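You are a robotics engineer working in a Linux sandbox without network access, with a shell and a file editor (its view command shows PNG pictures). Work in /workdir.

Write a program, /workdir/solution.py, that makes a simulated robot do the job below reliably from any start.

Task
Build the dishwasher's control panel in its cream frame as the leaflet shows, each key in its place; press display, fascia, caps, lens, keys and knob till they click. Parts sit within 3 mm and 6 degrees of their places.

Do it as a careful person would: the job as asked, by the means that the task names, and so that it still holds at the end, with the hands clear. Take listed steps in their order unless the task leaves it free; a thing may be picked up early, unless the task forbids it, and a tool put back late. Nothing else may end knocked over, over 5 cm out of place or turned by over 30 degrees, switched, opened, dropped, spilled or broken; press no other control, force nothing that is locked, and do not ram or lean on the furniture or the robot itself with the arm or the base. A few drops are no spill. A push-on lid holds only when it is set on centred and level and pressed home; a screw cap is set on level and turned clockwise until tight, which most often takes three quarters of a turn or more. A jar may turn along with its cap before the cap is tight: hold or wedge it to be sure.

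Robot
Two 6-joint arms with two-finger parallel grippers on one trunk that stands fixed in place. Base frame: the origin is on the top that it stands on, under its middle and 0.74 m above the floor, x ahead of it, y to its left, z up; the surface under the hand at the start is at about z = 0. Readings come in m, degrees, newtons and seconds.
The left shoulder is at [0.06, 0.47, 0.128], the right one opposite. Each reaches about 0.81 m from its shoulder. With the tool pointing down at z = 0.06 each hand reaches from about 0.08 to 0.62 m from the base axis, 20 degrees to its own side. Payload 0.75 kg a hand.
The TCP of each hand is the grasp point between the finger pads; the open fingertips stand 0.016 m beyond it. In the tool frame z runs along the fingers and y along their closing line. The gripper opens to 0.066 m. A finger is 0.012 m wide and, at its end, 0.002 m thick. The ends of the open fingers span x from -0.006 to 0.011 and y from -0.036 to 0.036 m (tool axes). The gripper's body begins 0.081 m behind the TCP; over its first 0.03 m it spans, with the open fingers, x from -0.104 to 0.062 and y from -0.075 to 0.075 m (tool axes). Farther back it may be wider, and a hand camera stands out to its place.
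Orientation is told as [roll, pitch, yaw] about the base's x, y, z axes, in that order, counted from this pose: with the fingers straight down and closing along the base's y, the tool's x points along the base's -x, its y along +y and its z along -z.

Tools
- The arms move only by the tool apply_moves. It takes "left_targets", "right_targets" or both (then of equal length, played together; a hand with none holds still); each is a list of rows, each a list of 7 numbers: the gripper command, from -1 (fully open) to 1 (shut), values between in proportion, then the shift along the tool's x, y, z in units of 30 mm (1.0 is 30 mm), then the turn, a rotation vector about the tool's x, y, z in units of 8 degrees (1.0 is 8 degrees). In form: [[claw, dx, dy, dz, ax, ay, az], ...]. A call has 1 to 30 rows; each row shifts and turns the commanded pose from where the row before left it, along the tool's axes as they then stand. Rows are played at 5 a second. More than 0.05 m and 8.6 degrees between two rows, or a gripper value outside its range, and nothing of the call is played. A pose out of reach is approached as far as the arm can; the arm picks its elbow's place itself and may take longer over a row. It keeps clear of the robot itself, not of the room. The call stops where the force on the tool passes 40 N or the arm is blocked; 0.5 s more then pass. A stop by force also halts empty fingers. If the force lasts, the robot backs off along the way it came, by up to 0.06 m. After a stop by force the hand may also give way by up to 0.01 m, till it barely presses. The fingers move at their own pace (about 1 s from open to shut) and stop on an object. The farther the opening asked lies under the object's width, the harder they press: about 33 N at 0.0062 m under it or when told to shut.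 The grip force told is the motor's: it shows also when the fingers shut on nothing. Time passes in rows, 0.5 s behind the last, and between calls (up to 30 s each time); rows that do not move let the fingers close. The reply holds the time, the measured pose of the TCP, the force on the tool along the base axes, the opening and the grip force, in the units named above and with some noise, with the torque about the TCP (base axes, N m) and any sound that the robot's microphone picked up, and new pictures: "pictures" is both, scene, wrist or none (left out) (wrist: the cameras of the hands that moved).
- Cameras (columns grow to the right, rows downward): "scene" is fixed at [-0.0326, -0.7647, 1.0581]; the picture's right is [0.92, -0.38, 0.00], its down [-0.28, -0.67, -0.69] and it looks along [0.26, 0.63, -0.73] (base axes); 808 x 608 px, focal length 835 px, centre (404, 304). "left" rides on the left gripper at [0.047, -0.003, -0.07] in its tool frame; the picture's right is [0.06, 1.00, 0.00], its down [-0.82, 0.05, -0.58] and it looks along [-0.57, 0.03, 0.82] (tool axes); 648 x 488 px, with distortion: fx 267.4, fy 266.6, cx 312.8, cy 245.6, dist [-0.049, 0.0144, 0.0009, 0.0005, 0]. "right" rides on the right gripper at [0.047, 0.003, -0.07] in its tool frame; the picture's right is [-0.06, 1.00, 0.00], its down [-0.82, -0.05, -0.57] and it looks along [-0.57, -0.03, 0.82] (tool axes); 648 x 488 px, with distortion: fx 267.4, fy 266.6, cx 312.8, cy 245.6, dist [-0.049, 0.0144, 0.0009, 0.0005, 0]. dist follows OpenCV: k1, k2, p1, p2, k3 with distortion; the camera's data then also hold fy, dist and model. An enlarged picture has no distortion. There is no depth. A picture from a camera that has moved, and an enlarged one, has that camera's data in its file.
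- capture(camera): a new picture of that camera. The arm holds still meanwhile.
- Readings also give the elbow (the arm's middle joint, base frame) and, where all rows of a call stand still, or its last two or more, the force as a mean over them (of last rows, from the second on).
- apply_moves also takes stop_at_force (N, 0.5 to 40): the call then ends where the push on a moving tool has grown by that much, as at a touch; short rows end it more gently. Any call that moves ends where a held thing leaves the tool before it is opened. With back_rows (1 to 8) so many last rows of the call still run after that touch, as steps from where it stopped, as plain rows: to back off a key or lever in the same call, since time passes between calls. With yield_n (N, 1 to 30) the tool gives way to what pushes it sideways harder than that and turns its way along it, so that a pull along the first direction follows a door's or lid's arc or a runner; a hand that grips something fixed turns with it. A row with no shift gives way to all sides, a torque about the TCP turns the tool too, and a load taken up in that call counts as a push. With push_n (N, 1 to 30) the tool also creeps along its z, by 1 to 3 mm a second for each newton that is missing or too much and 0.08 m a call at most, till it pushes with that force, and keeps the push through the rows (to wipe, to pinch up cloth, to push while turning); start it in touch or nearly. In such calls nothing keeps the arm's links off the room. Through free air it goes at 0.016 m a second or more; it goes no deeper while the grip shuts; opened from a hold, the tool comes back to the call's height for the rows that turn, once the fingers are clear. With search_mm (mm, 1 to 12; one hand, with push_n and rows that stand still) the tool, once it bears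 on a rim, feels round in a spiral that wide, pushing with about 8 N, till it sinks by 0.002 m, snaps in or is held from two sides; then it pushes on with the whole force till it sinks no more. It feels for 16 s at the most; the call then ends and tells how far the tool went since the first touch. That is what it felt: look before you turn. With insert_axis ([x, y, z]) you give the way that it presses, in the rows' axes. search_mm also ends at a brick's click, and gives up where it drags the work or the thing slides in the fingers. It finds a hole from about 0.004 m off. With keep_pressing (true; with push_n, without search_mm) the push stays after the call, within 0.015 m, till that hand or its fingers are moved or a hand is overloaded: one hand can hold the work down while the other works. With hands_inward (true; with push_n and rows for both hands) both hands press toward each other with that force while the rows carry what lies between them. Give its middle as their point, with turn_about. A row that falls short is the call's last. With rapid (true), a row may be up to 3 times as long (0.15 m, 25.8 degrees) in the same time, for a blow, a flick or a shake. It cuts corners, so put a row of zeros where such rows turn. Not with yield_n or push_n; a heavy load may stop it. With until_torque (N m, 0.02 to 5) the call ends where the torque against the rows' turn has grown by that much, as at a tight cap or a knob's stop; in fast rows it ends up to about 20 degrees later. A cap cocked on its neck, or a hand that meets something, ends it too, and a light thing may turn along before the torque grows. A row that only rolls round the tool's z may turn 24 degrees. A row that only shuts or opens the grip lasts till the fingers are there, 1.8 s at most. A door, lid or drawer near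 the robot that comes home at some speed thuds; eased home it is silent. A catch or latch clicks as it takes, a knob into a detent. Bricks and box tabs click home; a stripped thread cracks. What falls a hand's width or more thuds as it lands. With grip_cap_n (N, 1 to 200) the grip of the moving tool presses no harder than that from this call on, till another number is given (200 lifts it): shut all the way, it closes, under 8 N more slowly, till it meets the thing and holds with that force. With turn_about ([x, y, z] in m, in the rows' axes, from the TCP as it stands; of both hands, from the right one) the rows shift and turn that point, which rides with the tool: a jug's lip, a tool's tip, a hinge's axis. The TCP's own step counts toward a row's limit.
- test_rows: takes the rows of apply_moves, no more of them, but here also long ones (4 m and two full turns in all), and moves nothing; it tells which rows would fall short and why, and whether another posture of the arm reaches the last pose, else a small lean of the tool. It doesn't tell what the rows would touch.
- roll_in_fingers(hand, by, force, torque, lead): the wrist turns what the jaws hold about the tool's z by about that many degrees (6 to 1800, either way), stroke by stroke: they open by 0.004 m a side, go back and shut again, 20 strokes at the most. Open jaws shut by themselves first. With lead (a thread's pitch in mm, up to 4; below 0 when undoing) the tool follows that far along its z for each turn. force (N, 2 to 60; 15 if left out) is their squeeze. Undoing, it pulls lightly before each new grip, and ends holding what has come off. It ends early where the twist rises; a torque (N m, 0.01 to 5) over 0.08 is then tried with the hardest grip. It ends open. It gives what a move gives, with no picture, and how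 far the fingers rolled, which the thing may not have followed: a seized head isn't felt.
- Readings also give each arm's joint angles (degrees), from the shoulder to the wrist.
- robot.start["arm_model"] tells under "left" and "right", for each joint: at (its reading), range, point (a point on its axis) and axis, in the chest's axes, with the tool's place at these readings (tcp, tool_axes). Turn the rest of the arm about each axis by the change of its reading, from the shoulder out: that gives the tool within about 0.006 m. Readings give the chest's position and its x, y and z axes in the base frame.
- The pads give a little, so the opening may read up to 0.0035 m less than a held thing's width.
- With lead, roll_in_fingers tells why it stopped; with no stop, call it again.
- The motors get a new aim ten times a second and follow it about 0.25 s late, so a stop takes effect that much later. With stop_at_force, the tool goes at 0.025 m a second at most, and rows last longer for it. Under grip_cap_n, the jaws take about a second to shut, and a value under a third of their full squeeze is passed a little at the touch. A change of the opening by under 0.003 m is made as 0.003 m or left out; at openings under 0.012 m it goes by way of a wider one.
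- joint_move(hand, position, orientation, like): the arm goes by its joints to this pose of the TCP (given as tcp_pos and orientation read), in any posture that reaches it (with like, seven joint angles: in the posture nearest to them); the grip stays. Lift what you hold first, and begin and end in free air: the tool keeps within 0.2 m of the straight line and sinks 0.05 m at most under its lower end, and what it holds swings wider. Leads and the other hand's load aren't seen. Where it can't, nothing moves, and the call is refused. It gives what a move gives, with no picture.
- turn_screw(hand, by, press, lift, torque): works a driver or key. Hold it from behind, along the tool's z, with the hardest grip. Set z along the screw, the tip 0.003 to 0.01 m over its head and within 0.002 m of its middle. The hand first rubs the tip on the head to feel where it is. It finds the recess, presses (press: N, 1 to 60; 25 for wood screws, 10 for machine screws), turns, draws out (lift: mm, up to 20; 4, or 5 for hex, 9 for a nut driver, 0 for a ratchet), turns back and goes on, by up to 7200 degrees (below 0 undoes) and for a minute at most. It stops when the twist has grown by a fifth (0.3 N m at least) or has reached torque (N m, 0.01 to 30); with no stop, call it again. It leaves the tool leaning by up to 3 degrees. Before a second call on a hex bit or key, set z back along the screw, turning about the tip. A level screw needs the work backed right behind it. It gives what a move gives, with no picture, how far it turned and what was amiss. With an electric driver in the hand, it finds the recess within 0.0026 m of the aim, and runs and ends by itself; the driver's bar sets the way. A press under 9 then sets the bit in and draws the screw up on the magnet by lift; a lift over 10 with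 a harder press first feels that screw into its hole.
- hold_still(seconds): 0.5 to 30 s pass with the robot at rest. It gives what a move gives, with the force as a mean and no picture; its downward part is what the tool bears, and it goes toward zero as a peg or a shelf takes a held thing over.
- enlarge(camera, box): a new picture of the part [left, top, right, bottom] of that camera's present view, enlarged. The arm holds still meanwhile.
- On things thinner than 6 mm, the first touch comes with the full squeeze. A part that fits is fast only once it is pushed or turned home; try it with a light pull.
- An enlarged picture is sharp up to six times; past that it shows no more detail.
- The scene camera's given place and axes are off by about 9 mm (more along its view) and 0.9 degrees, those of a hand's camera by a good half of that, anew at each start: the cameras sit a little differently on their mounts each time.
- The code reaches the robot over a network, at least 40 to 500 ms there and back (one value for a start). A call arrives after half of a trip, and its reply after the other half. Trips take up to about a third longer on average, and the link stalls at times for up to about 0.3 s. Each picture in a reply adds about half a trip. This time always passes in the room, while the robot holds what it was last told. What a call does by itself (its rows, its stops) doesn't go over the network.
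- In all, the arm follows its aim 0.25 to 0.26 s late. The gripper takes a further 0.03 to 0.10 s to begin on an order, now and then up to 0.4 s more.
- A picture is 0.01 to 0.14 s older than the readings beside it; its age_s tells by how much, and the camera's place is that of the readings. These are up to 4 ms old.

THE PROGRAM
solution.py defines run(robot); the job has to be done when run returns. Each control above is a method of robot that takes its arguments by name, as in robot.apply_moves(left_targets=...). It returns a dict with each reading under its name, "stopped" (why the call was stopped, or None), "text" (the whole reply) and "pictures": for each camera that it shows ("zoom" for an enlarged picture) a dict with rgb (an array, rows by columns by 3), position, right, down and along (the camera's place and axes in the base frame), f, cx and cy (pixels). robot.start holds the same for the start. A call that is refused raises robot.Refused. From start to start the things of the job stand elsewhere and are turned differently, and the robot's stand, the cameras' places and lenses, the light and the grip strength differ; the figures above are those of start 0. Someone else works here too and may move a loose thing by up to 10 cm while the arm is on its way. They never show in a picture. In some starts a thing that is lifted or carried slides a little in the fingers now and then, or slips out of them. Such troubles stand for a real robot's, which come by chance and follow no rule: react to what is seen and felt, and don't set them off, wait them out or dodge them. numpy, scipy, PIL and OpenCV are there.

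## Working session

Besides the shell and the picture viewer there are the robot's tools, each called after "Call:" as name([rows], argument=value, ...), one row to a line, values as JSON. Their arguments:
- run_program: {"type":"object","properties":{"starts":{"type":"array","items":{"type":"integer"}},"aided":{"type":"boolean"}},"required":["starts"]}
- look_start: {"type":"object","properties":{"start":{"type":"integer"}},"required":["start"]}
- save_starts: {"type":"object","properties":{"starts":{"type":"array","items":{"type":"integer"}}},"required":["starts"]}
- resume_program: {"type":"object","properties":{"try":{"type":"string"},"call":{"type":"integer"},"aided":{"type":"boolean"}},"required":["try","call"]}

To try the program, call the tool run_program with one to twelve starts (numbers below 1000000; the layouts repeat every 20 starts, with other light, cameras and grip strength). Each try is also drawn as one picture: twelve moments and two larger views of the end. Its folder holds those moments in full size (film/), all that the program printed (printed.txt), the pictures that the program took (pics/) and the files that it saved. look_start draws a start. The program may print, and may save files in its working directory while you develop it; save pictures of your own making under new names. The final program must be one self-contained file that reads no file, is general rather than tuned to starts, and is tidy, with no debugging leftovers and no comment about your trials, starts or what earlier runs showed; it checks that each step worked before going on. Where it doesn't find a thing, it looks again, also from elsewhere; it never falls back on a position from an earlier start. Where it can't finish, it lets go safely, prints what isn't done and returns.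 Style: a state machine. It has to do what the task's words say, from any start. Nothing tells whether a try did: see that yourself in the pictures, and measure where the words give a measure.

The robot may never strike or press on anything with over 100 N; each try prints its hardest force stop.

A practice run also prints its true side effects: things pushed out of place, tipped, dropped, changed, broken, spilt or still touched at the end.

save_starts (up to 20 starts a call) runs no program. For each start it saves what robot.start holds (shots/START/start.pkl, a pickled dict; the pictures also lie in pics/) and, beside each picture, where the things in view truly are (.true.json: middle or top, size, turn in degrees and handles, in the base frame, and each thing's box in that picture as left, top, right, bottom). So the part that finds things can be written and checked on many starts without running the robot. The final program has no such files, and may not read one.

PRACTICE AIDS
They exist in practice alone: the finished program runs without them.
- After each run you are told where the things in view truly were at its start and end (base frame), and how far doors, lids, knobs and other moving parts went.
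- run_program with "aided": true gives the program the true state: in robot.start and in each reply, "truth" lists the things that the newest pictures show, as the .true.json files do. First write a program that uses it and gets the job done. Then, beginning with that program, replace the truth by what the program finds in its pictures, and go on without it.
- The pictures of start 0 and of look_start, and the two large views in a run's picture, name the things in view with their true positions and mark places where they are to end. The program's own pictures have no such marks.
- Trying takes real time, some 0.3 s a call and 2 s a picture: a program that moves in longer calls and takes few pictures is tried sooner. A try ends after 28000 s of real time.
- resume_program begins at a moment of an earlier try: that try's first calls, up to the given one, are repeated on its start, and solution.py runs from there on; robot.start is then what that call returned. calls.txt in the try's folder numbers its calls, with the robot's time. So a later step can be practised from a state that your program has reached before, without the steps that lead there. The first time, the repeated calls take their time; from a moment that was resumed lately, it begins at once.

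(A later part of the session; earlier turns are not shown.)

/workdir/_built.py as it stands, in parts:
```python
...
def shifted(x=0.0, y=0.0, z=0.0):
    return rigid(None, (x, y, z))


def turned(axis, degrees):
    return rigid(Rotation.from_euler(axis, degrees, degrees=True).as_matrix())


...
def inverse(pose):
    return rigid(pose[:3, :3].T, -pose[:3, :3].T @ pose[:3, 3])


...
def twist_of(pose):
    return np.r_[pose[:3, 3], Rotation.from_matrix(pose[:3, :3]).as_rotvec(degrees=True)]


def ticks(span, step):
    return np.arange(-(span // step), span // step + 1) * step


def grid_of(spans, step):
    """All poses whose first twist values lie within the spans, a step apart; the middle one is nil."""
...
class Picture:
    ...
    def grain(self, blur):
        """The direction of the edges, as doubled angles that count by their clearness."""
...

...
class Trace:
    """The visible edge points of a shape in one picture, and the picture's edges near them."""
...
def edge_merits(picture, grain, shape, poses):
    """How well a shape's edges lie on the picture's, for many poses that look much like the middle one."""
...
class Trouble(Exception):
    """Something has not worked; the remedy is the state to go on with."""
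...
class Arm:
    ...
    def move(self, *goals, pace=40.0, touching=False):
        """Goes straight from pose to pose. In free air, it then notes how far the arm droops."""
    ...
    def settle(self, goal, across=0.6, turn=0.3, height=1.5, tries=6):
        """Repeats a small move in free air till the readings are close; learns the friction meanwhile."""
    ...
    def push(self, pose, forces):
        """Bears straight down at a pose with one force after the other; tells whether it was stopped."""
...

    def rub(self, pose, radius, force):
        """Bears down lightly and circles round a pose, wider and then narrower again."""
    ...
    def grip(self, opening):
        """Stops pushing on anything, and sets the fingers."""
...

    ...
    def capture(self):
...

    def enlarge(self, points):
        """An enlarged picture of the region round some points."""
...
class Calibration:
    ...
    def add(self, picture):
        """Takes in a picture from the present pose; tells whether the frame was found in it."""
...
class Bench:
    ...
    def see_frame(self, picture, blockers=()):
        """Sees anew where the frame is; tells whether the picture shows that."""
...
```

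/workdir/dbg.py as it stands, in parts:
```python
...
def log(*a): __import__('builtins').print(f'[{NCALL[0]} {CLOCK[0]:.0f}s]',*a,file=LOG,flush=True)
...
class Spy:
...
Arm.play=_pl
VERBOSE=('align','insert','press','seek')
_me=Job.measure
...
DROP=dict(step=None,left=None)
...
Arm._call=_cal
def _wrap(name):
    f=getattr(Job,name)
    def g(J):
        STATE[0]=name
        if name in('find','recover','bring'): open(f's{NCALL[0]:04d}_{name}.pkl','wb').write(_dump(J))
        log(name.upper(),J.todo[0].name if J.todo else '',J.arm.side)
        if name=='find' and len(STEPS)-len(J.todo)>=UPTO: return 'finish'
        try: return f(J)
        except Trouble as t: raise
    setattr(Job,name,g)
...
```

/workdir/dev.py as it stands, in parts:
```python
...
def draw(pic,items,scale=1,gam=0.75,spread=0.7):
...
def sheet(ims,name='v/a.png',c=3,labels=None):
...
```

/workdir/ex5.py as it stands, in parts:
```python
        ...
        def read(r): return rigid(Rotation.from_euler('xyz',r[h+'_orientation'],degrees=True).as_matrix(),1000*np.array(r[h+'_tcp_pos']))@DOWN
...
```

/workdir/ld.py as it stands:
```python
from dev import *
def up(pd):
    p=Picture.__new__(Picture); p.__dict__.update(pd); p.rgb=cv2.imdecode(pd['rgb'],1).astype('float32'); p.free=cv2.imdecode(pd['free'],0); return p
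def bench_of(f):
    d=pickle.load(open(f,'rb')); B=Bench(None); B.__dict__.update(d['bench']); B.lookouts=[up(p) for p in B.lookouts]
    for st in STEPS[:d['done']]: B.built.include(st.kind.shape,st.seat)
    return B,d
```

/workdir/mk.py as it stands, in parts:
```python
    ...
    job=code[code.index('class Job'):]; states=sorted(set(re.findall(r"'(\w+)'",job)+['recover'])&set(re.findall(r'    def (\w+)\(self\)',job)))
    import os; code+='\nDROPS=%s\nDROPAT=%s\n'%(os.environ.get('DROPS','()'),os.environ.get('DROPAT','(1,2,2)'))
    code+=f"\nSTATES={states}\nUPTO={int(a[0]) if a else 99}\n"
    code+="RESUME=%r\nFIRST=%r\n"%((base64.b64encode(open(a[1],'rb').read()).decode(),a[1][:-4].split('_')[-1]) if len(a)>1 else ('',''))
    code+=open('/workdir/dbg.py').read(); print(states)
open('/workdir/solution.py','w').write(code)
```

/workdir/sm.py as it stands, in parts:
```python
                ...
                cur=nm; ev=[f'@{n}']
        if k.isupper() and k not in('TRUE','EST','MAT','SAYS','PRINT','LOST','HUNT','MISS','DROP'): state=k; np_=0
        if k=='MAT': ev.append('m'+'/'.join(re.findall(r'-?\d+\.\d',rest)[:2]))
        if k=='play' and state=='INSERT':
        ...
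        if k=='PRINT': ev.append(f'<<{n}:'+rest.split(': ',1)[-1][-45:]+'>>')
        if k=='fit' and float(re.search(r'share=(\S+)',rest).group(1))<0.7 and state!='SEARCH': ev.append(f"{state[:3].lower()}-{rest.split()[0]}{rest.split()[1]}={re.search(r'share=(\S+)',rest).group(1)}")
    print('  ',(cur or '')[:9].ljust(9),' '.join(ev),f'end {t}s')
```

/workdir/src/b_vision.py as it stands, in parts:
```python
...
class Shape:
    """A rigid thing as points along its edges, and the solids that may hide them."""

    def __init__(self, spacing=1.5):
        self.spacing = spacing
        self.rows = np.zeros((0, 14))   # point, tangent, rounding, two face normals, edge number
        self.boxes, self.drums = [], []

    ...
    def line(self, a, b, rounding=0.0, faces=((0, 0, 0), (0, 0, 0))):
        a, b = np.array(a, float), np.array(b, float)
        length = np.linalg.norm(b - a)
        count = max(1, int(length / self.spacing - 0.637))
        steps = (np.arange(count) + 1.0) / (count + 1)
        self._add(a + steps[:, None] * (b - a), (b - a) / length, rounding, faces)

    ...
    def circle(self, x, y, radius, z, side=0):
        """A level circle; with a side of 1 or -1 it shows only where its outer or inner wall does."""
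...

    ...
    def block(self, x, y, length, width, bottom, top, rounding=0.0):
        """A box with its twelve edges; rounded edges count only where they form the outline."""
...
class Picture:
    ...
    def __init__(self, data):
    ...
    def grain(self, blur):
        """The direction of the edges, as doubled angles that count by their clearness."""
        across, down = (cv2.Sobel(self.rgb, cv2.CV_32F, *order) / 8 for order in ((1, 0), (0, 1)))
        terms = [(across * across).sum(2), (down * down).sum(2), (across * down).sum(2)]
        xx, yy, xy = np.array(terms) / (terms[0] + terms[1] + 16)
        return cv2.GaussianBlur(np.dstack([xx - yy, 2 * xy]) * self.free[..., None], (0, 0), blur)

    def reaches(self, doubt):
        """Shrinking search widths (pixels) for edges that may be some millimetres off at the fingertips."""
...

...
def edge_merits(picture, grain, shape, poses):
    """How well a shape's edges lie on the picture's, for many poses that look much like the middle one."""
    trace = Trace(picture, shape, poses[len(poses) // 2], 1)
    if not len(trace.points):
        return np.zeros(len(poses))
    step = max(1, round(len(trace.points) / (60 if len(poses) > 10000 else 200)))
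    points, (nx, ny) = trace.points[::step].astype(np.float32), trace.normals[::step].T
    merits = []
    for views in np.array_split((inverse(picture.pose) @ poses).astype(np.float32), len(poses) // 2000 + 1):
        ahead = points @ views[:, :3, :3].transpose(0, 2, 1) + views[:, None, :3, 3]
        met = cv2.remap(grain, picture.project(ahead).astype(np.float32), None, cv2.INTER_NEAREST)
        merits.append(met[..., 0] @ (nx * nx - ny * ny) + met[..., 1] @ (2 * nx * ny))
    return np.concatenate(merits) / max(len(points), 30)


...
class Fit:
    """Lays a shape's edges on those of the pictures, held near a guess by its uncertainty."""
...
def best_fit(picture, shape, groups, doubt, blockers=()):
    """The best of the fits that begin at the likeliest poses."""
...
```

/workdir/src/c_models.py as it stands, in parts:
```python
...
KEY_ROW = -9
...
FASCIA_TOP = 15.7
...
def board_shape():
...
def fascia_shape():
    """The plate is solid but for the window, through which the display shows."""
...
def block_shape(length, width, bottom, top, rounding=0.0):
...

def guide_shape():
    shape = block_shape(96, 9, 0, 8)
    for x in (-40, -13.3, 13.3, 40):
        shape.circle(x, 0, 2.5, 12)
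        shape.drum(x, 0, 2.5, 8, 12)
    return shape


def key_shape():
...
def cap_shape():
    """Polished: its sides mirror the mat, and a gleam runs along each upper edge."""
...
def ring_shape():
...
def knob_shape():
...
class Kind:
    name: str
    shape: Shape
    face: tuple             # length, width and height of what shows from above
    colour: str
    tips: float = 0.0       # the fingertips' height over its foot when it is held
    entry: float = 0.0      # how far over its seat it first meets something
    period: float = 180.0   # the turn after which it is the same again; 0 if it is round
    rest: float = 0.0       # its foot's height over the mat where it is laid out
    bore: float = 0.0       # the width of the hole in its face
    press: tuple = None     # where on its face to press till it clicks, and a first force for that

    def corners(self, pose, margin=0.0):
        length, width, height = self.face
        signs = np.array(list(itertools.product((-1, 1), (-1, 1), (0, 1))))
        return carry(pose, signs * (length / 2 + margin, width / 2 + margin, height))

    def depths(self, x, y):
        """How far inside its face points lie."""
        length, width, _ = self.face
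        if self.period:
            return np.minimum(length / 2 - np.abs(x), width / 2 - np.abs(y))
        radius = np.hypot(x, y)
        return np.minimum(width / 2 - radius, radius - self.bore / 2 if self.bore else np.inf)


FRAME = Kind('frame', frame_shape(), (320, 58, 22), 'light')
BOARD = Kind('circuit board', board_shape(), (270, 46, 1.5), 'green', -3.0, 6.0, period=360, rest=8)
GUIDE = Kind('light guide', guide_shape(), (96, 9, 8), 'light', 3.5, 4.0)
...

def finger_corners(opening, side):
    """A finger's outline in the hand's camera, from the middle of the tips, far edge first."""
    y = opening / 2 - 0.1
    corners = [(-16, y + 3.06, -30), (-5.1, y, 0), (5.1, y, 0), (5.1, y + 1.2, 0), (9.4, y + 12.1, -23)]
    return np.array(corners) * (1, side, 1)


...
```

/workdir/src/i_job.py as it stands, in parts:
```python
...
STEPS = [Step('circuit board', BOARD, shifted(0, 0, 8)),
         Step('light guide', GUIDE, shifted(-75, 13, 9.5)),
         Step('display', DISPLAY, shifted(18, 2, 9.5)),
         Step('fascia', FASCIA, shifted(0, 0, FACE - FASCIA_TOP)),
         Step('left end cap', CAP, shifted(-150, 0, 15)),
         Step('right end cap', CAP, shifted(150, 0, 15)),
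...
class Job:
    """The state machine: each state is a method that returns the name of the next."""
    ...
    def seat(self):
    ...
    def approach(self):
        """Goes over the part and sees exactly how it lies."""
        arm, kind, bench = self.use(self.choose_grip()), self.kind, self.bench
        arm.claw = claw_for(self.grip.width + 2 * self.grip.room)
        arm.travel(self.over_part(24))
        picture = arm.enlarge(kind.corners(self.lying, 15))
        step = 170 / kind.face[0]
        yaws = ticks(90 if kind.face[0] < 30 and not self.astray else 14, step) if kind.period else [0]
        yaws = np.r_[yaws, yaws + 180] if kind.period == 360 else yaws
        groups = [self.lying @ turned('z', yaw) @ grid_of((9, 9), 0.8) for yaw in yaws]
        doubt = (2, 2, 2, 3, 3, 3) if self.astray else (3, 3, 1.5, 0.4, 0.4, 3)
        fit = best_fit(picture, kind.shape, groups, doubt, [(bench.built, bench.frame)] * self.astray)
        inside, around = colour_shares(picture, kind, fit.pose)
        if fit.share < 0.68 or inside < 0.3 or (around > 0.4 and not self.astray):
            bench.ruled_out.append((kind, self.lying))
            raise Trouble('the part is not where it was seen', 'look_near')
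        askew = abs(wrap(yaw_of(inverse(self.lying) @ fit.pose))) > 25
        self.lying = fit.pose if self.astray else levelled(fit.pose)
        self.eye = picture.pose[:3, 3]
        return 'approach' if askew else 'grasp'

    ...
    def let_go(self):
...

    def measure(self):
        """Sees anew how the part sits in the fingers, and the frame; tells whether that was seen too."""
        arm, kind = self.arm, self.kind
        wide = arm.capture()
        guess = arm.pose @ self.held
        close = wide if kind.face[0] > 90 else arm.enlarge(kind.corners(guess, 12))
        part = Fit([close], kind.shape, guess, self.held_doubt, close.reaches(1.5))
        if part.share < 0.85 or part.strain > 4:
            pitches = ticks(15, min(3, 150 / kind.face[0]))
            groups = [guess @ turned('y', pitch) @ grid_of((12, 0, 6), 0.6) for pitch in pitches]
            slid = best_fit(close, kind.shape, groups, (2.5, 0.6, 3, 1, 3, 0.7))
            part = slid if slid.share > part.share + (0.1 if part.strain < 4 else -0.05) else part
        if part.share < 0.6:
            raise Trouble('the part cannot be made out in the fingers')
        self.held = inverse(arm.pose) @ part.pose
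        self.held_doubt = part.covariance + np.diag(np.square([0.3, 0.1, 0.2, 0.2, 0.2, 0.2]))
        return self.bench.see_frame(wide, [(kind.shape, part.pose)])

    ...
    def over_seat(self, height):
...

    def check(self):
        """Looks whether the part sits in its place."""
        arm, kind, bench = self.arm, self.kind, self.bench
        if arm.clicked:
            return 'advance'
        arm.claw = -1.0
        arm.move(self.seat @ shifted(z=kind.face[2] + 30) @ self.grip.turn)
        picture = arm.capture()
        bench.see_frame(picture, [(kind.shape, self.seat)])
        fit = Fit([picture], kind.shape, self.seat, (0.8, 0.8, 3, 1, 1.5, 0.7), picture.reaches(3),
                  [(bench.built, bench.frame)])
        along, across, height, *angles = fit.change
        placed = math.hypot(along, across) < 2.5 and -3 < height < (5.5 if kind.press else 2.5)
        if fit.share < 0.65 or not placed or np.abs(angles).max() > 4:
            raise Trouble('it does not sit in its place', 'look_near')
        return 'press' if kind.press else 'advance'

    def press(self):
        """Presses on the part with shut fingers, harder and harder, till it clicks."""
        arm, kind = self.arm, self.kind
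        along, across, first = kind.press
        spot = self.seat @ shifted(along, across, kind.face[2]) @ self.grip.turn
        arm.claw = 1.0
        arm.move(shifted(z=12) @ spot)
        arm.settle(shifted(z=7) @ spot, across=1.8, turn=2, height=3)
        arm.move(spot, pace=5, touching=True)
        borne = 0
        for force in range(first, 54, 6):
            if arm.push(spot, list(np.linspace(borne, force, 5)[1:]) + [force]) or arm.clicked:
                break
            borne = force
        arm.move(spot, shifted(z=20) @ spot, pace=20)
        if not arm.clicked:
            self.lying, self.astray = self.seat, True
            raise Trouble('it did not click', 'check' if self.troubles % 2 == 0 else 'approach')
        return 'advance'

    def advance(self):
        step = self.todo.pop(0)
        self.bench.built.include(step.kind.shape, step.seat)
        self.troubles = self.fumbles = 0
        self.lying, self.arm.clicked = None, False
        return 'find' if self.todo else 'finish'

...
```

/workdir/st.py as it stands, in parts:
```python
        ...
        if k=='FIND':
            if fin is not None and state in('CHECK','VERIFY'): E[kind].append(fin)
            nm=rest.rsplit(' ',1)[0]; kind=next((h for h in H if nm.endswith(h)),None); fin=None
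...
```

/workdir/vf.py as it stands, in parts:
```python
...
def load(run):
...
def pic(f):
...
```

View /workdir/v/a.png

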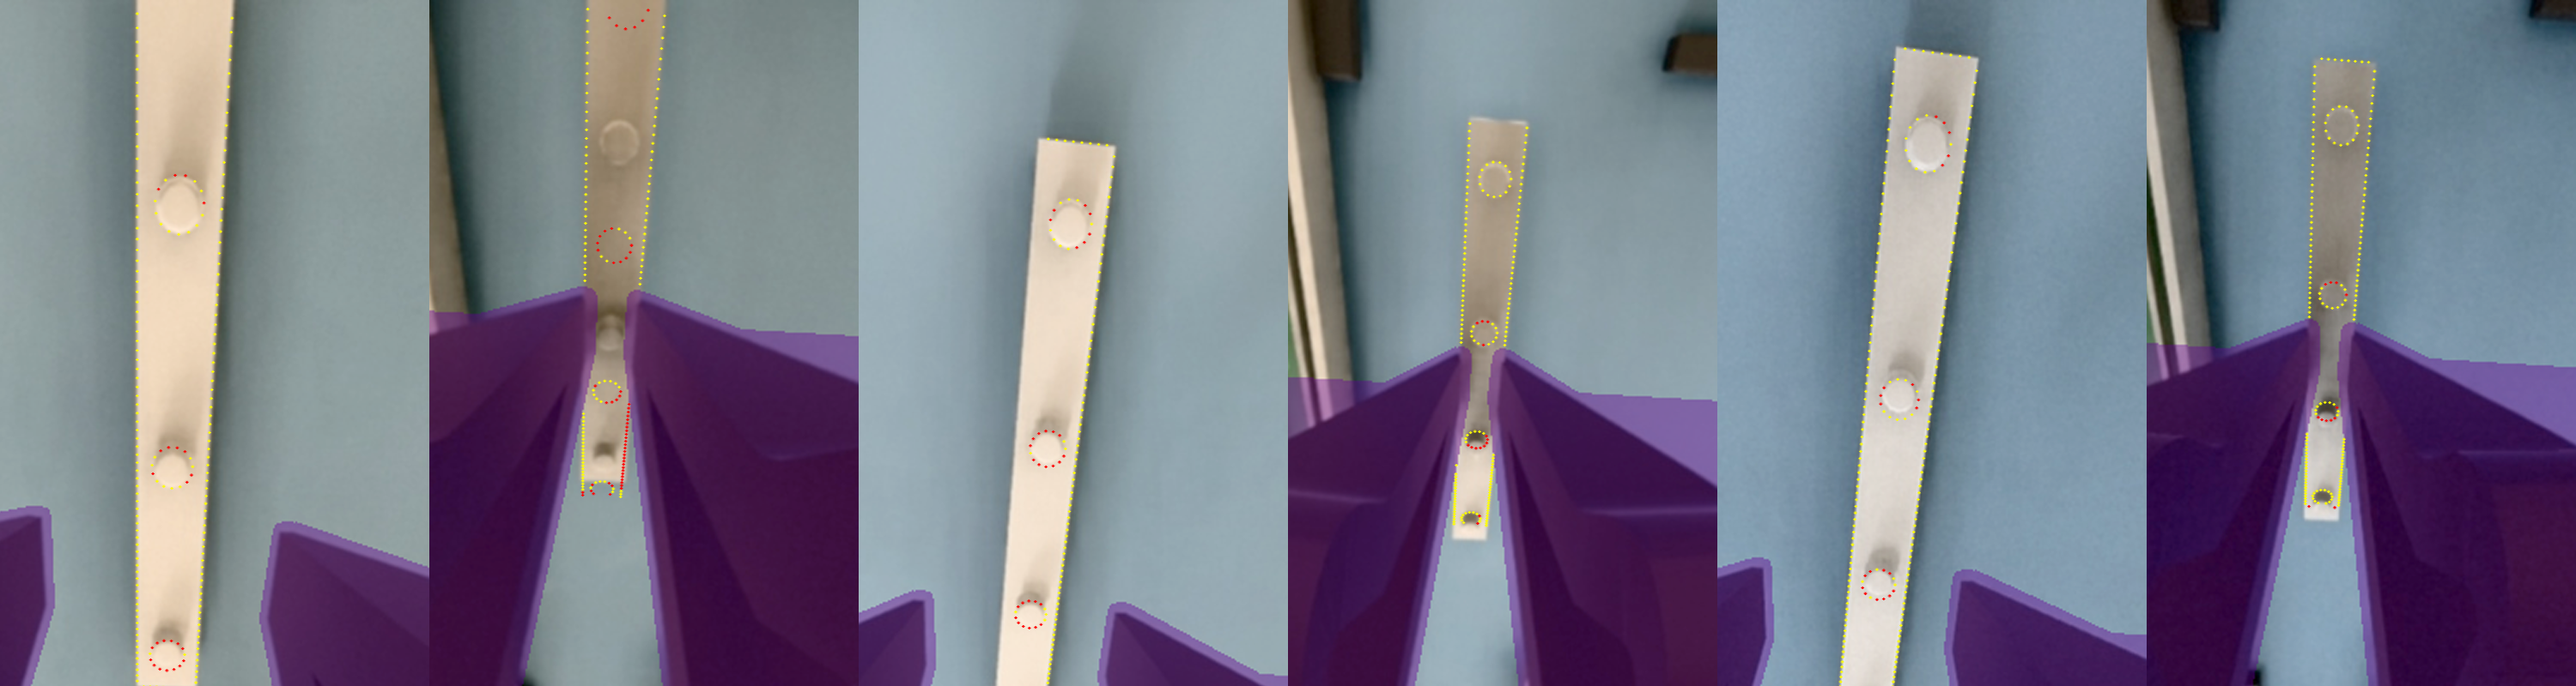

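```bash
cd /workdir && cat > sub.py <<'E'
def sub(f,a,b):
    f='/workdir/src/'+f if '/' not in f and f[1]=='_' else f
    s=open(f).read(); assert s.count(a)==1,(f,a,s.count(a)); open(f,'w').write(s.replace(a,b))
E
python3 - <<'E'
from sub import sub
sub('c_models.py','''def guide_shape():
    shape = block_shape(96, 9, 0, 8)
    for x in (-40, -13.3, 13.3, 40):
        shape.circle(x, 0, 2.5, 12)
''','''def guide_shape():
    """Only its short ends tell where it lies lengthwise, so they get nearly as many points as its sides."""
    shape = Shape(2.0, fewest=24)
    shape.block(0, 0, 96, 9, 0, 8)
    for x in (-40, -13.3, 13.3, 40):
''')
sub('b_vision.py','''    def __init__(self, spacing=1.5):
        self.spacing = spacing
''','''    def __init__(self, spacing=1.5, fewest=1):
        self.spacing, self.fewest = spacing, fewest
''')
sub('b_vision.py','count = max(1, int(length / self.spacing - 0.637))','count = max(self.fewest, int(length / self.spacing - 0.637))')
E
cat > t_guide.py <<'E'
from vf import *
from ld import *
ims=[]
for r in sorted(glob.glob('runs/01[78]_*')):
    F=load(r[5:]+('' if r[-2].isdigit() else '')); done=set(); out=[]
    for f in F:
        if f['step']==1 and f['what']=='part' and f['n'] not in done and f['state'] in('approach','bring','align'):
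            done.add(f['n']); p=pic(f); g=f['guess']
            if f['state']=='approach':
                groups=[g@turned('z',y)@grid_of((18,9),0.8) for y in ticks(14,170/96)]
                fit=best_fit(p,GUIDE.shape,groups,(3,3,1.5,.4,.4,3))
            else:
                groups=[g@turned('y',y)@grid_of((15,0,6),0.6) for y in ticks(15,1.5)]
                fit=best_fit(p,GUIDE.shape,groups,(2.5, 0.6, 3, 1, 3, 0.7))
            f0=Fit([p],GUIDE.shape,g,(.8,.3,.6,.6,.5,.5),p.reaches(1.5))
            print(r[5:],f['n'],f['state'][:3],'old %.2f'%f['share'],'near %.2f'%f0.share,'wide %.2f'%fit.share,fit.count,twist_of(inverse(g)@fit.pose))
            if len(done)<3 and '018' in r: ims.append(draw(p,[(GUIDE.shape,fit.pose)],2)[:800,400:900])
sheet(ims,c=6)
E
python3 t_guide.py
```

```text
017_start10 64 app old 1.00 near 1.00 wide 1.00 118 [-0.92  0.14  0.78  0.    0.02  0.39]
017_start10 71 ali old 1.00 near 1.00 wide 1.00 81 [-0.19  0.18 -1.71 -0.09 -2.82 -0.11]
017_start10 73 ali old 1.00 near 1.00 wide 1.00 57 [1.12 0.08 0.04 0.02 1.35 0.11]
017_start11 69 app old 0.88 near 0.26 wide 0.63 95 [ 0.92 -1.32  0.36 -0.   -0.02 -2.52]
017_start11 94 app old 1.00 near 1.00 wide 1.00 142 [-0.91  0.32  0.96  0.    0.01 -0.2 ]
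017_start11 104 ali old 0.99 near 0.98 wide 0.99 87 [ 0.08  0.07 -0.07  0.04 -0.23  0.01]
017_start11 106 ali old 0.88 near 0.92 wide 0.92 87 [-0.29  0.02  0.54  0.02  0.77  0.09]
017_start11 115 ali old 0.88 near 0.92 wide 0.96 111 [ 0.24  0.02  2.63  0.09 -1.17  0.21]
017_start11 117 ali old 0.80 near 0.87 wide 0.94 87 [ 0.04 -0.03  2.63  0.05 -0.69 -0.01]
017_start11 126 ali old 0.45 near 0.66 wide 0.93 87 [ 0.21 -0.07  6.35 -0.01 -0.52 -0.12]
017_start11 128 ali old 0.98 near 0.99 wide 0.99 88 [-0.32 -0.03  0.7  -0.02  0.74  0.04]
017_start11 136 ali old 0.85 near 0.92 wide 0.93 88 [-0.16  0.07  2.46  0.02  0.31  0.08]
017_start11 138 ali old 0.89 near 0.95 wide 0.95 87 [-0.88 -0.05  2.64 -0.02  0.19  0.05]
017_start12 61 app old 0.75 near 0.82 wide 0.82 152 [-0.09 -0.12  1.44  0.06 -0.08 -0.24]
017_start12 69 ali old 0.99 near 0.98 wide 0.98 86 [ 0.34  0.18 -1.3  -0.21 -2.03 -0.2 ]
017_start12 71 ali old 0.99 near 1.00 wide 1.00 85 [-1.12 -0.15  1.57  0.09  0.85  0.11]
017_start13 72 app old 1.00 near 1.00 wide 1.00 95 [ 0.37 -0.53  0.84  0.01 -0.05 -0.19]
017_start13 79 ali old 0.99 near 0.97 wide 1.00 114 [-1.12  0.01  0.86  0.04 -0.96 -0.  ]
017_start13 81 ali old 1.00 near 1.00 wide 1.00 114 [ 0.55  0.02 -0.45 -0.22 -0.3   0.05]
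017_start6 57 app old 1.00 near 1.00 wide 1.00 116 [-0.39  0.04  1.06  0.    0.03 -0.14]
017_start6 66 ali old 0.74 near 0.77 wide 0.93 85 [-1.51 -0.21  3.56  0.13  3.61  0.38]
017_start6 68 ali old 0.98 near 0.99 wide 1.00 85 [-0.72  0.05 -0.14  0.07 -0.99  0.08]
017_start7 60 app old 1.00 near 1.00 wide 1.00 142 [-0.21  0.32  1.67 -0.01  0.01 -0.2 ]
017_start7 72 ali old 0.95 near 0.88 wide 1.00 89 [0.73 0.02 0.04 0.03 1.84 0.14]
017_start7 74 ali old 0.97 near 0.98 wide 0.98 112 [ 0.09  0.06 -0.3  -0.04 -0.2  -0.01]
017_start8 60 app old 1.00 near 0.84 wide 1.00 142 [-1.25 -0.12  1.5   0.02 -0.    0.29]
017_start8 71 ali old 0.99 near 0.99 wide 1.00 114 [ 0.07 -0.02  0.58 -0.11  1.47  0.11]
017_start8 73 ali old 0.98 near 0.97 wide 0.98 116 [-1.76  0.17  0.79 -0.37 -1.78 -0.07]
017_start9 62 app old 1.00 near 1.00 wide 1.00 142 [-0.01  0.35  0.8   0.   -0.01  0.15]
017_start9 69 ali old 1.00 near 1.00 wide 1.00 114 [-0.28  0.11  0.32  0.02  0.56  0.14]
017_start9 71 ali old 1.00 near 1.00 wide 1.00 113 [ 0.03  0.05 -0.53 -0.   -0.62  0.05]
018_start0 68 app old 1.00 near 1.00 wide 1.00 142 [-0.27 -0.37  1.5   0.01 -0.04 -0.3 ]
018_start0 76 bri old 1.00 near 1.00 wide 1.00 112 [ 0.07  0.   -0.54 -0.   -0.84  0.2 ]
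018_start0 78 ali old 0.96 near 0.98 wide 1.00 111 [-0.15 -0.04  1.79  0.04  2.24  0.12]
018_start0 80 ali old 0.97 near 0.97 wide 0.98 111 [-1.69 -0.03  0.89 -0.23 -1.88 -0.11]
018_start11 67 app old 1.00 near 1.00 wide 1.00 95 [-0.96 -0.74  1.42  0.   -0.08  0.99]
018_start11 73 bri old 1.00 near 1.00 wide 1.00 87 [-0.82 -0.02  0.63 -0.02  0.09  0.05]
018_start11 75 ali old 0.87 near 0.89 wide 0.91 124 [-1.89 -0.31  6.86  0.09  6.84  0.41]
018_start11 77 ali old 0.99 near 0.99 wide 1.00 86 [-0.85 -0.09  0.52  0.05 -0.21  0.2 ]
018_start6 65 app old 0.89 near 0.90 wide 1.00 100 [-14.46   0.1    1.03   0.     0.     0.08]
018_start6 74 bri old 0.77 near 0.60 wide 0.76 85 [-2.76  0.21 -4.72  0.01  9.89  0.62]
018_start6 76 ali old 0.70 near 0.61 wide 0.74 77 [-1.04  0.39 -2.92  0.27 14.27  0.79]
018_start6 78 ali old 0.71 near 0.72 wide 0.85 84 [-4.41 -0.1  -2.96 -0.02  6.38 -0.  ]
```

```bash
cd /workdir && python3 - <<'E'
from vf import *
F=load('018_start6'); f=[f for f in F if f['n']==74][0]; p=pic(f); g=f['guess']
gr=p.grain(0.004*p.focal)
ims=[]
for y in 0,3,6,9.9:
    P=g@turned('y',y)@grid_of((15,0,6),0.6); m=edge_merits(p,gr,GUIDE.shape,P)
    print(y,m.max().round(2),twist_of(inverse(g)@P[m.argmax()]), len(Trace(p,GUIDE.shape,P[len(P)//2],1).points))
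for x in -12,-13,-14:
    fit=Fit([p],GUIDE.shape,g@shifted(x),(2.5,.6,3,1,3,.7),p.reaches(2)); print(fit.share,fit.count,twist_of(inverse(g)@fit.pose))
sheet([draw(p,[(GUIDE.shape,q)],3)[:1000,700:1200] for q in (g,g@shifted(-13.5),fit.pose)])
E
```

```text
0 0.65 [-9.6  0.  -4.8  0.   0.   0. ] 89
3 0.68 [-7.47  0.   -5.02  0.    3.    0.  ] 88
6 0.7 [-5.87  0.   -4.21  0.    6.    0.  ] 87
9.9 0.73 [-2.7   0.   -5.01  0.    9.9   0.  ] 84
1.0 76 [-13.62  -0.05  -0.21   0.02   0.55   0.09]
1.0 74 [-13.95  -0.04  -0.02   0.02   0.3    0.09]
1.0 74 [-14.33  -0.05   0.17   0.02  -0.     0.09]
```

View /workdir/v/a.png

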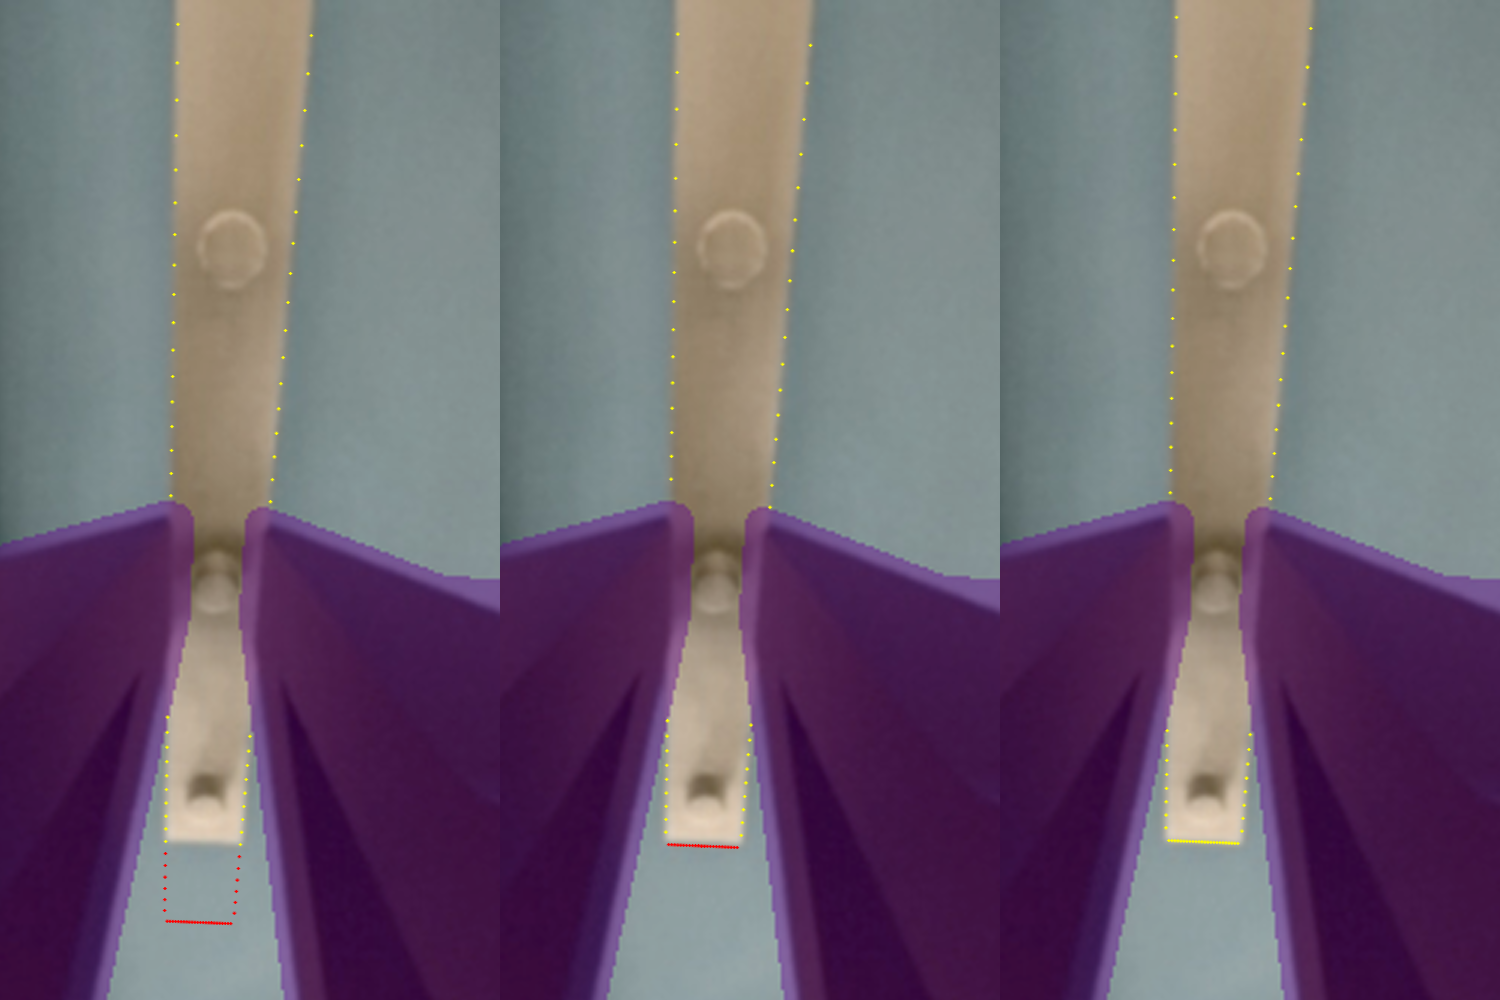

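```bash
cd /workdir && python3 - <<'E'
from sub import sub
sub('b_vision.py','''        """The direction of the edges, as doubled angles that count by their clearness."""''',
'''        """The direction of the edges, as doubled angles that count by their clearness, and where it is known."""''')
sub('b_vision.py','''np.dstack([xx - yy, 2 * xy]) * self.free''','''np.dstack([xx - yy, 2 * xy, np.ones_like(xx)]) * self.free''')
sub('b_vision.py','''        merits.append(met[..., 0] @ (nx * nx - ny * ny) + met[..., 1] @ (2 * nx * ny))
    return np.concatenate(merits) / max(len(points), 30)
''','''        known = np.maximum(met[..., 2].sum(1), max(0.7 * len(points), 30))
        merits.append((met[..., 0] @ (nx * nx - ny * ny) + met[..., 1] @ (2 * nx * ny)) / known)
    return np.concatenate(merits)
''')
sub('i_job.py','''grid_of((12, 0, 6), 0.6) for pitch in pitches]
            slid = best_fit(close, kind.shape, groups, (2.5, 0.6, 3, 1, 3, 0.7))
''','''grid_of((15, 0, 6), 0.6) for pitch in pitches]
            slid = best_fit(close, kind.shape, groups, (2.5, 0.6, 3, 1, 3, 0.7))
            slid = Fit([close], kind.shape, guess, (6, 0.6, 3, 1, 4, 0.7), close.reaches(1), start=slid.pose)
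''')
sub('i_job.py','''grid_of((9, 9), 0.8) for yaw in yaws]''','''grid_of((max(9, min(kind.face[0] / 5, 18)), 9), 0.8) for yaw in yaws]''')
# touch check
sub('c_models.py','''    press: tuple = None     # where on its face to press till it clicks, and a first force for that
''','''    press: float = 0.0      # a first force to press it home with; 0 if it does not click
    spots: tuple = ((0, 0),)    # where on its face to press or feel it
''')
s=open('src/c_models.py').read()
a=s.index("BOARD = Kind("); b=s.index("\n\ndef finger_corners")
s=s[:a]+'''BOARD = Kind('circuit board', board_shape(), (270, 46, 1.5), 'green', -3.0, 6.0, period=360, rest=8,
             spots=((-103.5, KEY_ROW), (18, 2)))
GUIDE = Kind('light guide', guide_shape(), (96, 9, 8), 'light', 3.5, 4.0, spots=((-26.7, 0), (26.7, 0)))
DISPLAY = Kind('display', block_shape(56, 22, 1.0, 11.2), (56, 22, 11.2), 'dim', 5.5, 4.0, press=16)
FASCIA = Kind('fascia', fascia_shape(), (279, 58, FASCIA_TOP), 'grey', 8.0, 6.0, period=360, press=24,
              spots=((-25, 4),))
CAP = Kind('end cap', cap_shape(), (20, 58, 17), 'grey', 9.5, 7.0, press=16)
LENS = Kind('lens', block_shape(66, 30, 0, 9), (66, 30, 9), 'amber', 4.5, 7.0, press=16)
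POWER_KEY, OPTION_KEY, START_KEY = (
    Kind(name, key_shape(), (20, 14, 14), colour, 8.0, 7.0, press=10)
    for name, colour in (('power key', 'red'), ('option key', 'light'), ('start key', 'green')))
RING = Kind('dial ring', ring_shape(), (46, 46, 6.4), 'grey', 1.5, 4.5, period=0, bore=33,
            spots=((0, 19.5), (-17, -10), (17, -10)))
KNOB = Kind('knob', knob_shape(), (36, 36, 18), 'grey', 8.0, 8.0, period=0, press=14)
'''+s[b:]
open('src/c_models.py','w').write(s)
s=open('src/i_job.py').read()
a=s.index("    def check(self):"); b=s.index("    def advance(self):")
s=s[:a]+'''    def check(self):
        """Looks whether the part sits in its place."""
        arm, kind, bench = self.arm, self.kind, self.bench
        if arm.clicked:
            return 'advance'
        arm.claw = -1.0
        arm.move(self.seat @ shifted(z=kind.face[2] + 30) @ self.grip.turn)
        wide, close = self.pictures_of(self.seat)
        bench.see_frame(wide, [(kind.shape, self.seat)])
        fit = Fit([close], kind.shape, self.seat, (0.8, 0.8, 3, 1, 1.5, 0.7), close.reaches(3),
                  [(bench.built, bench.frame)])
        along, across, height, *angles = fit.change
        if fit.share < 0.6 or math.hypot(along, across) > 2.5 or not -3.5 < height < 5.5 or np.abs(angles).max() > 4:
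            raise Trouble('it does not sit in its place', 'look_near')
        return 'press' if kind.press else 'feel'

    def touch(self, along, across):
        """Sets the shut fingers on a spot of the part's face; gives their pose there if it is home."""
        arm, turn = self.arm, self.grip.turn
        lower_edge = 5 * np.sign(round(turn[2, 0], 2))
        spot = self.seat @ shifted(along, across, self.kind.face[2]) @ turn @ shifted(x=lower_edge)
        arm.claw = 1.0
        arm.move(shifted(z=14) @ spot)
        arm.settle(shifted(z=8) @ spot, across=1.5, turn=2, height=3)
        arm.move(spot, pace=5, touching=True)
        return spot

    def feel(self):
        """Feels whether a part that does not click is down; where it is not, rubs on it."""
        arm = self.arm
        for radius in 2.5, 4.5, 0:
            heights = []
            for place in self.kind.spots:
                spot = self.touch(*place)
                arm.push(spot, [4, 7, 7])
                heights.append((arm.pose - spot)[2, 3])
                if heights[-1] > 2.1 and radius:
                    arm.rub(shifted(z=heights[-1]) @ spot, radius, 6)
                arm.move(shifted(z=18) @ spot, pace=12)
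            if min(heights) < -2.2:
                break
            if max(heights) < 2.1:
                return 'advance'
        raise Trouble('it is not down in its place', 'look_near')

    def press(self):
        """Presses on the part, harder and harder, till it clicks."""
        arm, kind = self.arm, self.kind
        spot, borne = self.touch(*kind.spots[0]), 0
        for force in np.arange(kind.press, 54, 6):
            if arm.push(spot, list(np.linspace(borne, force, 5)[1:]) + [force]) or arm.clicked:
                break
            borne = force
        arm.move(spot, shifted(z=20) @ spot, pace=20)
        if not arm.clicked:
            self.lying, self.astray = self.seat, True
            raise Trouble('it did not click', 'check' if self.troubles % 2 == 0 else 'approach')
        return 'advance'

'''+s[b:]
open('src/i_job.py','w').write(s)
sub('i_job.py','''        wide = arm.capture()
        guess = arm.pose @ self.held
        close = wide if kind.face[0] > 90 else arm.enlarge(kind.corners(guess, 12))
''','''        guess = arm.pose @ self.held
        wide, close = self.pictures_of(guess)
''')
sub('i_job.py','''    def measure(self):''','''    def pictures_of(self, pose):
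        """A wide picture, and one that is enlarged as far as the part allows."""
        wide = self.arm.capture()
        return wide, wide if self.kind.face[0] > 90 else self.arm.enlarge(self.kind.corners(pose, 12))

    def measure(self):''')
E
python3 - <<'E'
from vf import *
F=load('018_start6')
for n in 74,76,78:
    f=[f for f in F if f['n']==n][0]; p=pic(f); g=f['guess']
    groups=[g@turned('y',y)@grid_of((15,0,6),0.6) for y in ticks(15,1.5)]
    fit=best_fit(p,GUIDE.shape,groups,(2.5, 0.6, 3, 1, 3, 0.7)); print(fit.share,twist_of(inverse(g)@fit.pose))
    fit=Fit([p],GUIDE.shape,g,(6,.6,3,1,4,.7),p.reaches(1),start=fit.pose); print(fit.share,twist_of(inverse(g)@fit.pose))
E
python3 t_guide.py | awk '{print $3,$7,$9,$10,$11,$12,$13,$14,$15,$16,$17}' | column -c 200
```

```text
1.0 [-12.56  -0.04  -0.3    0.02   2.04   0.09]
1.0 [-13.12  -0.05  -0.49   0.02   0.91   0.09]
0.8904109589041096 [-12.92  -0.08   3.73   0.3    7.19   0.18]
0.8732394366197183 [-14.87  -0.11   3.72   0.25   4.43   0.13]
0.9733333333333334 [-13.72   0.01  -0.13  -0.04  -3.3    0.48]
0.948051948051948 [-12.09   0.02  -0.61  -0.03  -1.42   0.45]bash: column: command not found
```

```bash
cd /workdir && python3 - <<'E'
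from sub import sub
sub('i_job.py','''        """Sets the shut fingers on a spot of the part's face; gives their pose there if it is home."""''',
'''        """Sets the shut fingers on the part; gives their pose if it were home, and how much higher they are."""''')
sub('i_job.py','''        arm.move(spot, pace=5, touching=True)
        return spot
''','''        arm.move(spot, pace=5, touching=True)
        arm.push(spot, [4, 7, 7])
        height = (arm.pose - spot)[2, 3]
        if height < -2.5:
            raise Trouble('the fingers do not feel it in its place')
        return spot, height
''')
sub('i_job.py','''            heights = []
            for place in self.kind.spots:
                spot = self.touch(*place)
                arm.push(spot, [4, 7, 7])
                heights.append((arm.pose - spot)[2, 3])
                if heights[-1] > 2.1 and radius:
                    arm.rub(shifted(z=heights[-1]) @ spot, radius, 6)
                arm.move(shifted(z=18) @ spot, pace=12)
            if min(heights) < -2.2:
                break
            if max(heights) < 2.1:
                return 'advance'
''','''            down = True
            for place in self.kind.spots:
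                spot, height = self.touch(*place)
                down &= height < 2.1
                if height >= 2.1 and radius:
                    arm.rub(shifted(z=height) @ spot, radius, 6)
                arm.move(shifted(z=18) @ spot, pace=12)
            if down:
                return 'advance'
''')
sub('i_job.py','''        spot, borne = self.touch(*kind.spots[0]), 0
        for force in np.arange(kind.press, 54, 6):
            if arm.push(spot, list(np.linspace(borne, force, 5)[1:]) + [force]) or arm.clicked:
                break
            borne = force
''','''        spot, _ = self.touch(*kind.spots[0])
        for borne, force in itertools.pairwise([7, *np.arange(kind.press, 54, 6)]):
            if arm.clicked or arm.push(spot, [*np.linspace(borne, force, 5)[1:], force]):
                break
''')
sub('c_models.py','8.0, 7.0, press=10)','8.0, 7.0, press=12)')
s=open('mk.py').read()
s=s.replace("import os; code+='\\nDROPS=%s\\nDROPAT=%s\\n'%(os.environ.get('DROPS','()'),os.environ.get('DROPAT','(1,2,2)'))",
"import os; code+='\\nDROPS=%s\\nDROPAT=%s\\nBAD=%s\\n'%(os.environ.get('DROPS','()'),os.environ.get('DROPAT','(1,2,2)'),os.environ.get('BAD','{}'))")
open('mk.py','w').write(s)
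s=open('dbg.py').read()
s=s.replace("def _wrap(name):",'''# emulated bad insertions: BAD = {step: how many times}
_ins=Job.insert
def _insert(J):
    n=len(STEPS)-len(J.todo)
    if BAD.get(n,0)>0:
        BAD[n]-=1; _rnd.seed(int(1e6*abs(J.arm.told[0,3]))); a=_rnd.uniform(0,6.283); r=_rnd.choice((1.5,2.5,4,7)); off=(r*math.cos(a),0.6*r*math.sin(a)); log('   DROP bad insert',np.array(off))
        J.arm.move(shifted(*J.seat[:3,:2]@off)@J.over_seat(J.kind.entry-2),pace=3,touching=True); J.let_go(); return 'check'
    return _ins(J)
Job.insert=_insert
_to=Job.touch
def _touch(J,*a):
    r=_to(J,*a); log('   FELT %.1f'%r[1]); return r
Job.touch=_touch
def _wrap(name):''').replace("VERBOSE=('align','insert','press','seek')","VERBOSE=('align','insert','press','feel')")
open('dbg.py','w').write(s)
for f in 'sm.py','st.py':
    s=open(f).read().replace("'MISS','DROP')","'MISS','DROP','FELT')")
    if f=='sm.py':
        s=s.replace("        if k=='MAT':","        if k=='FELT': ev.append('f'+rest)\n        if k=='DROP': ev.append('DROP')\n        if k=='HUNT': ev.append('HUNT'+('-' if 'None' in rest else '+'))\n        if k=='MAT':")
        s=s.replace("and state!='SEARCH'","and state not in('SEARCH','APPROACH','BRING','ALIGN')")
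    else: s=s.replace("state in('CHECK','VERIFY')","state in('CHECK','ADVANCE')")
    open(f,'w').write(s)
E
python3 --version; BAD="{0:1,1:2}" python3 mk.py 3 && python3 mock.py 0 0
```

```text
Python 3.13.15
['advance', 'align', 'approach', 'bring', 'check', 'feel', 'find', 'finish', 'grasp', 'insert', 'look_near', 'press', 'recover', 'search', 'set_down', 'survey']
Not done: fascia, left end cap, right end cap, lens, On/Off key, Half 
layout 0 clock 201 calls 128
```

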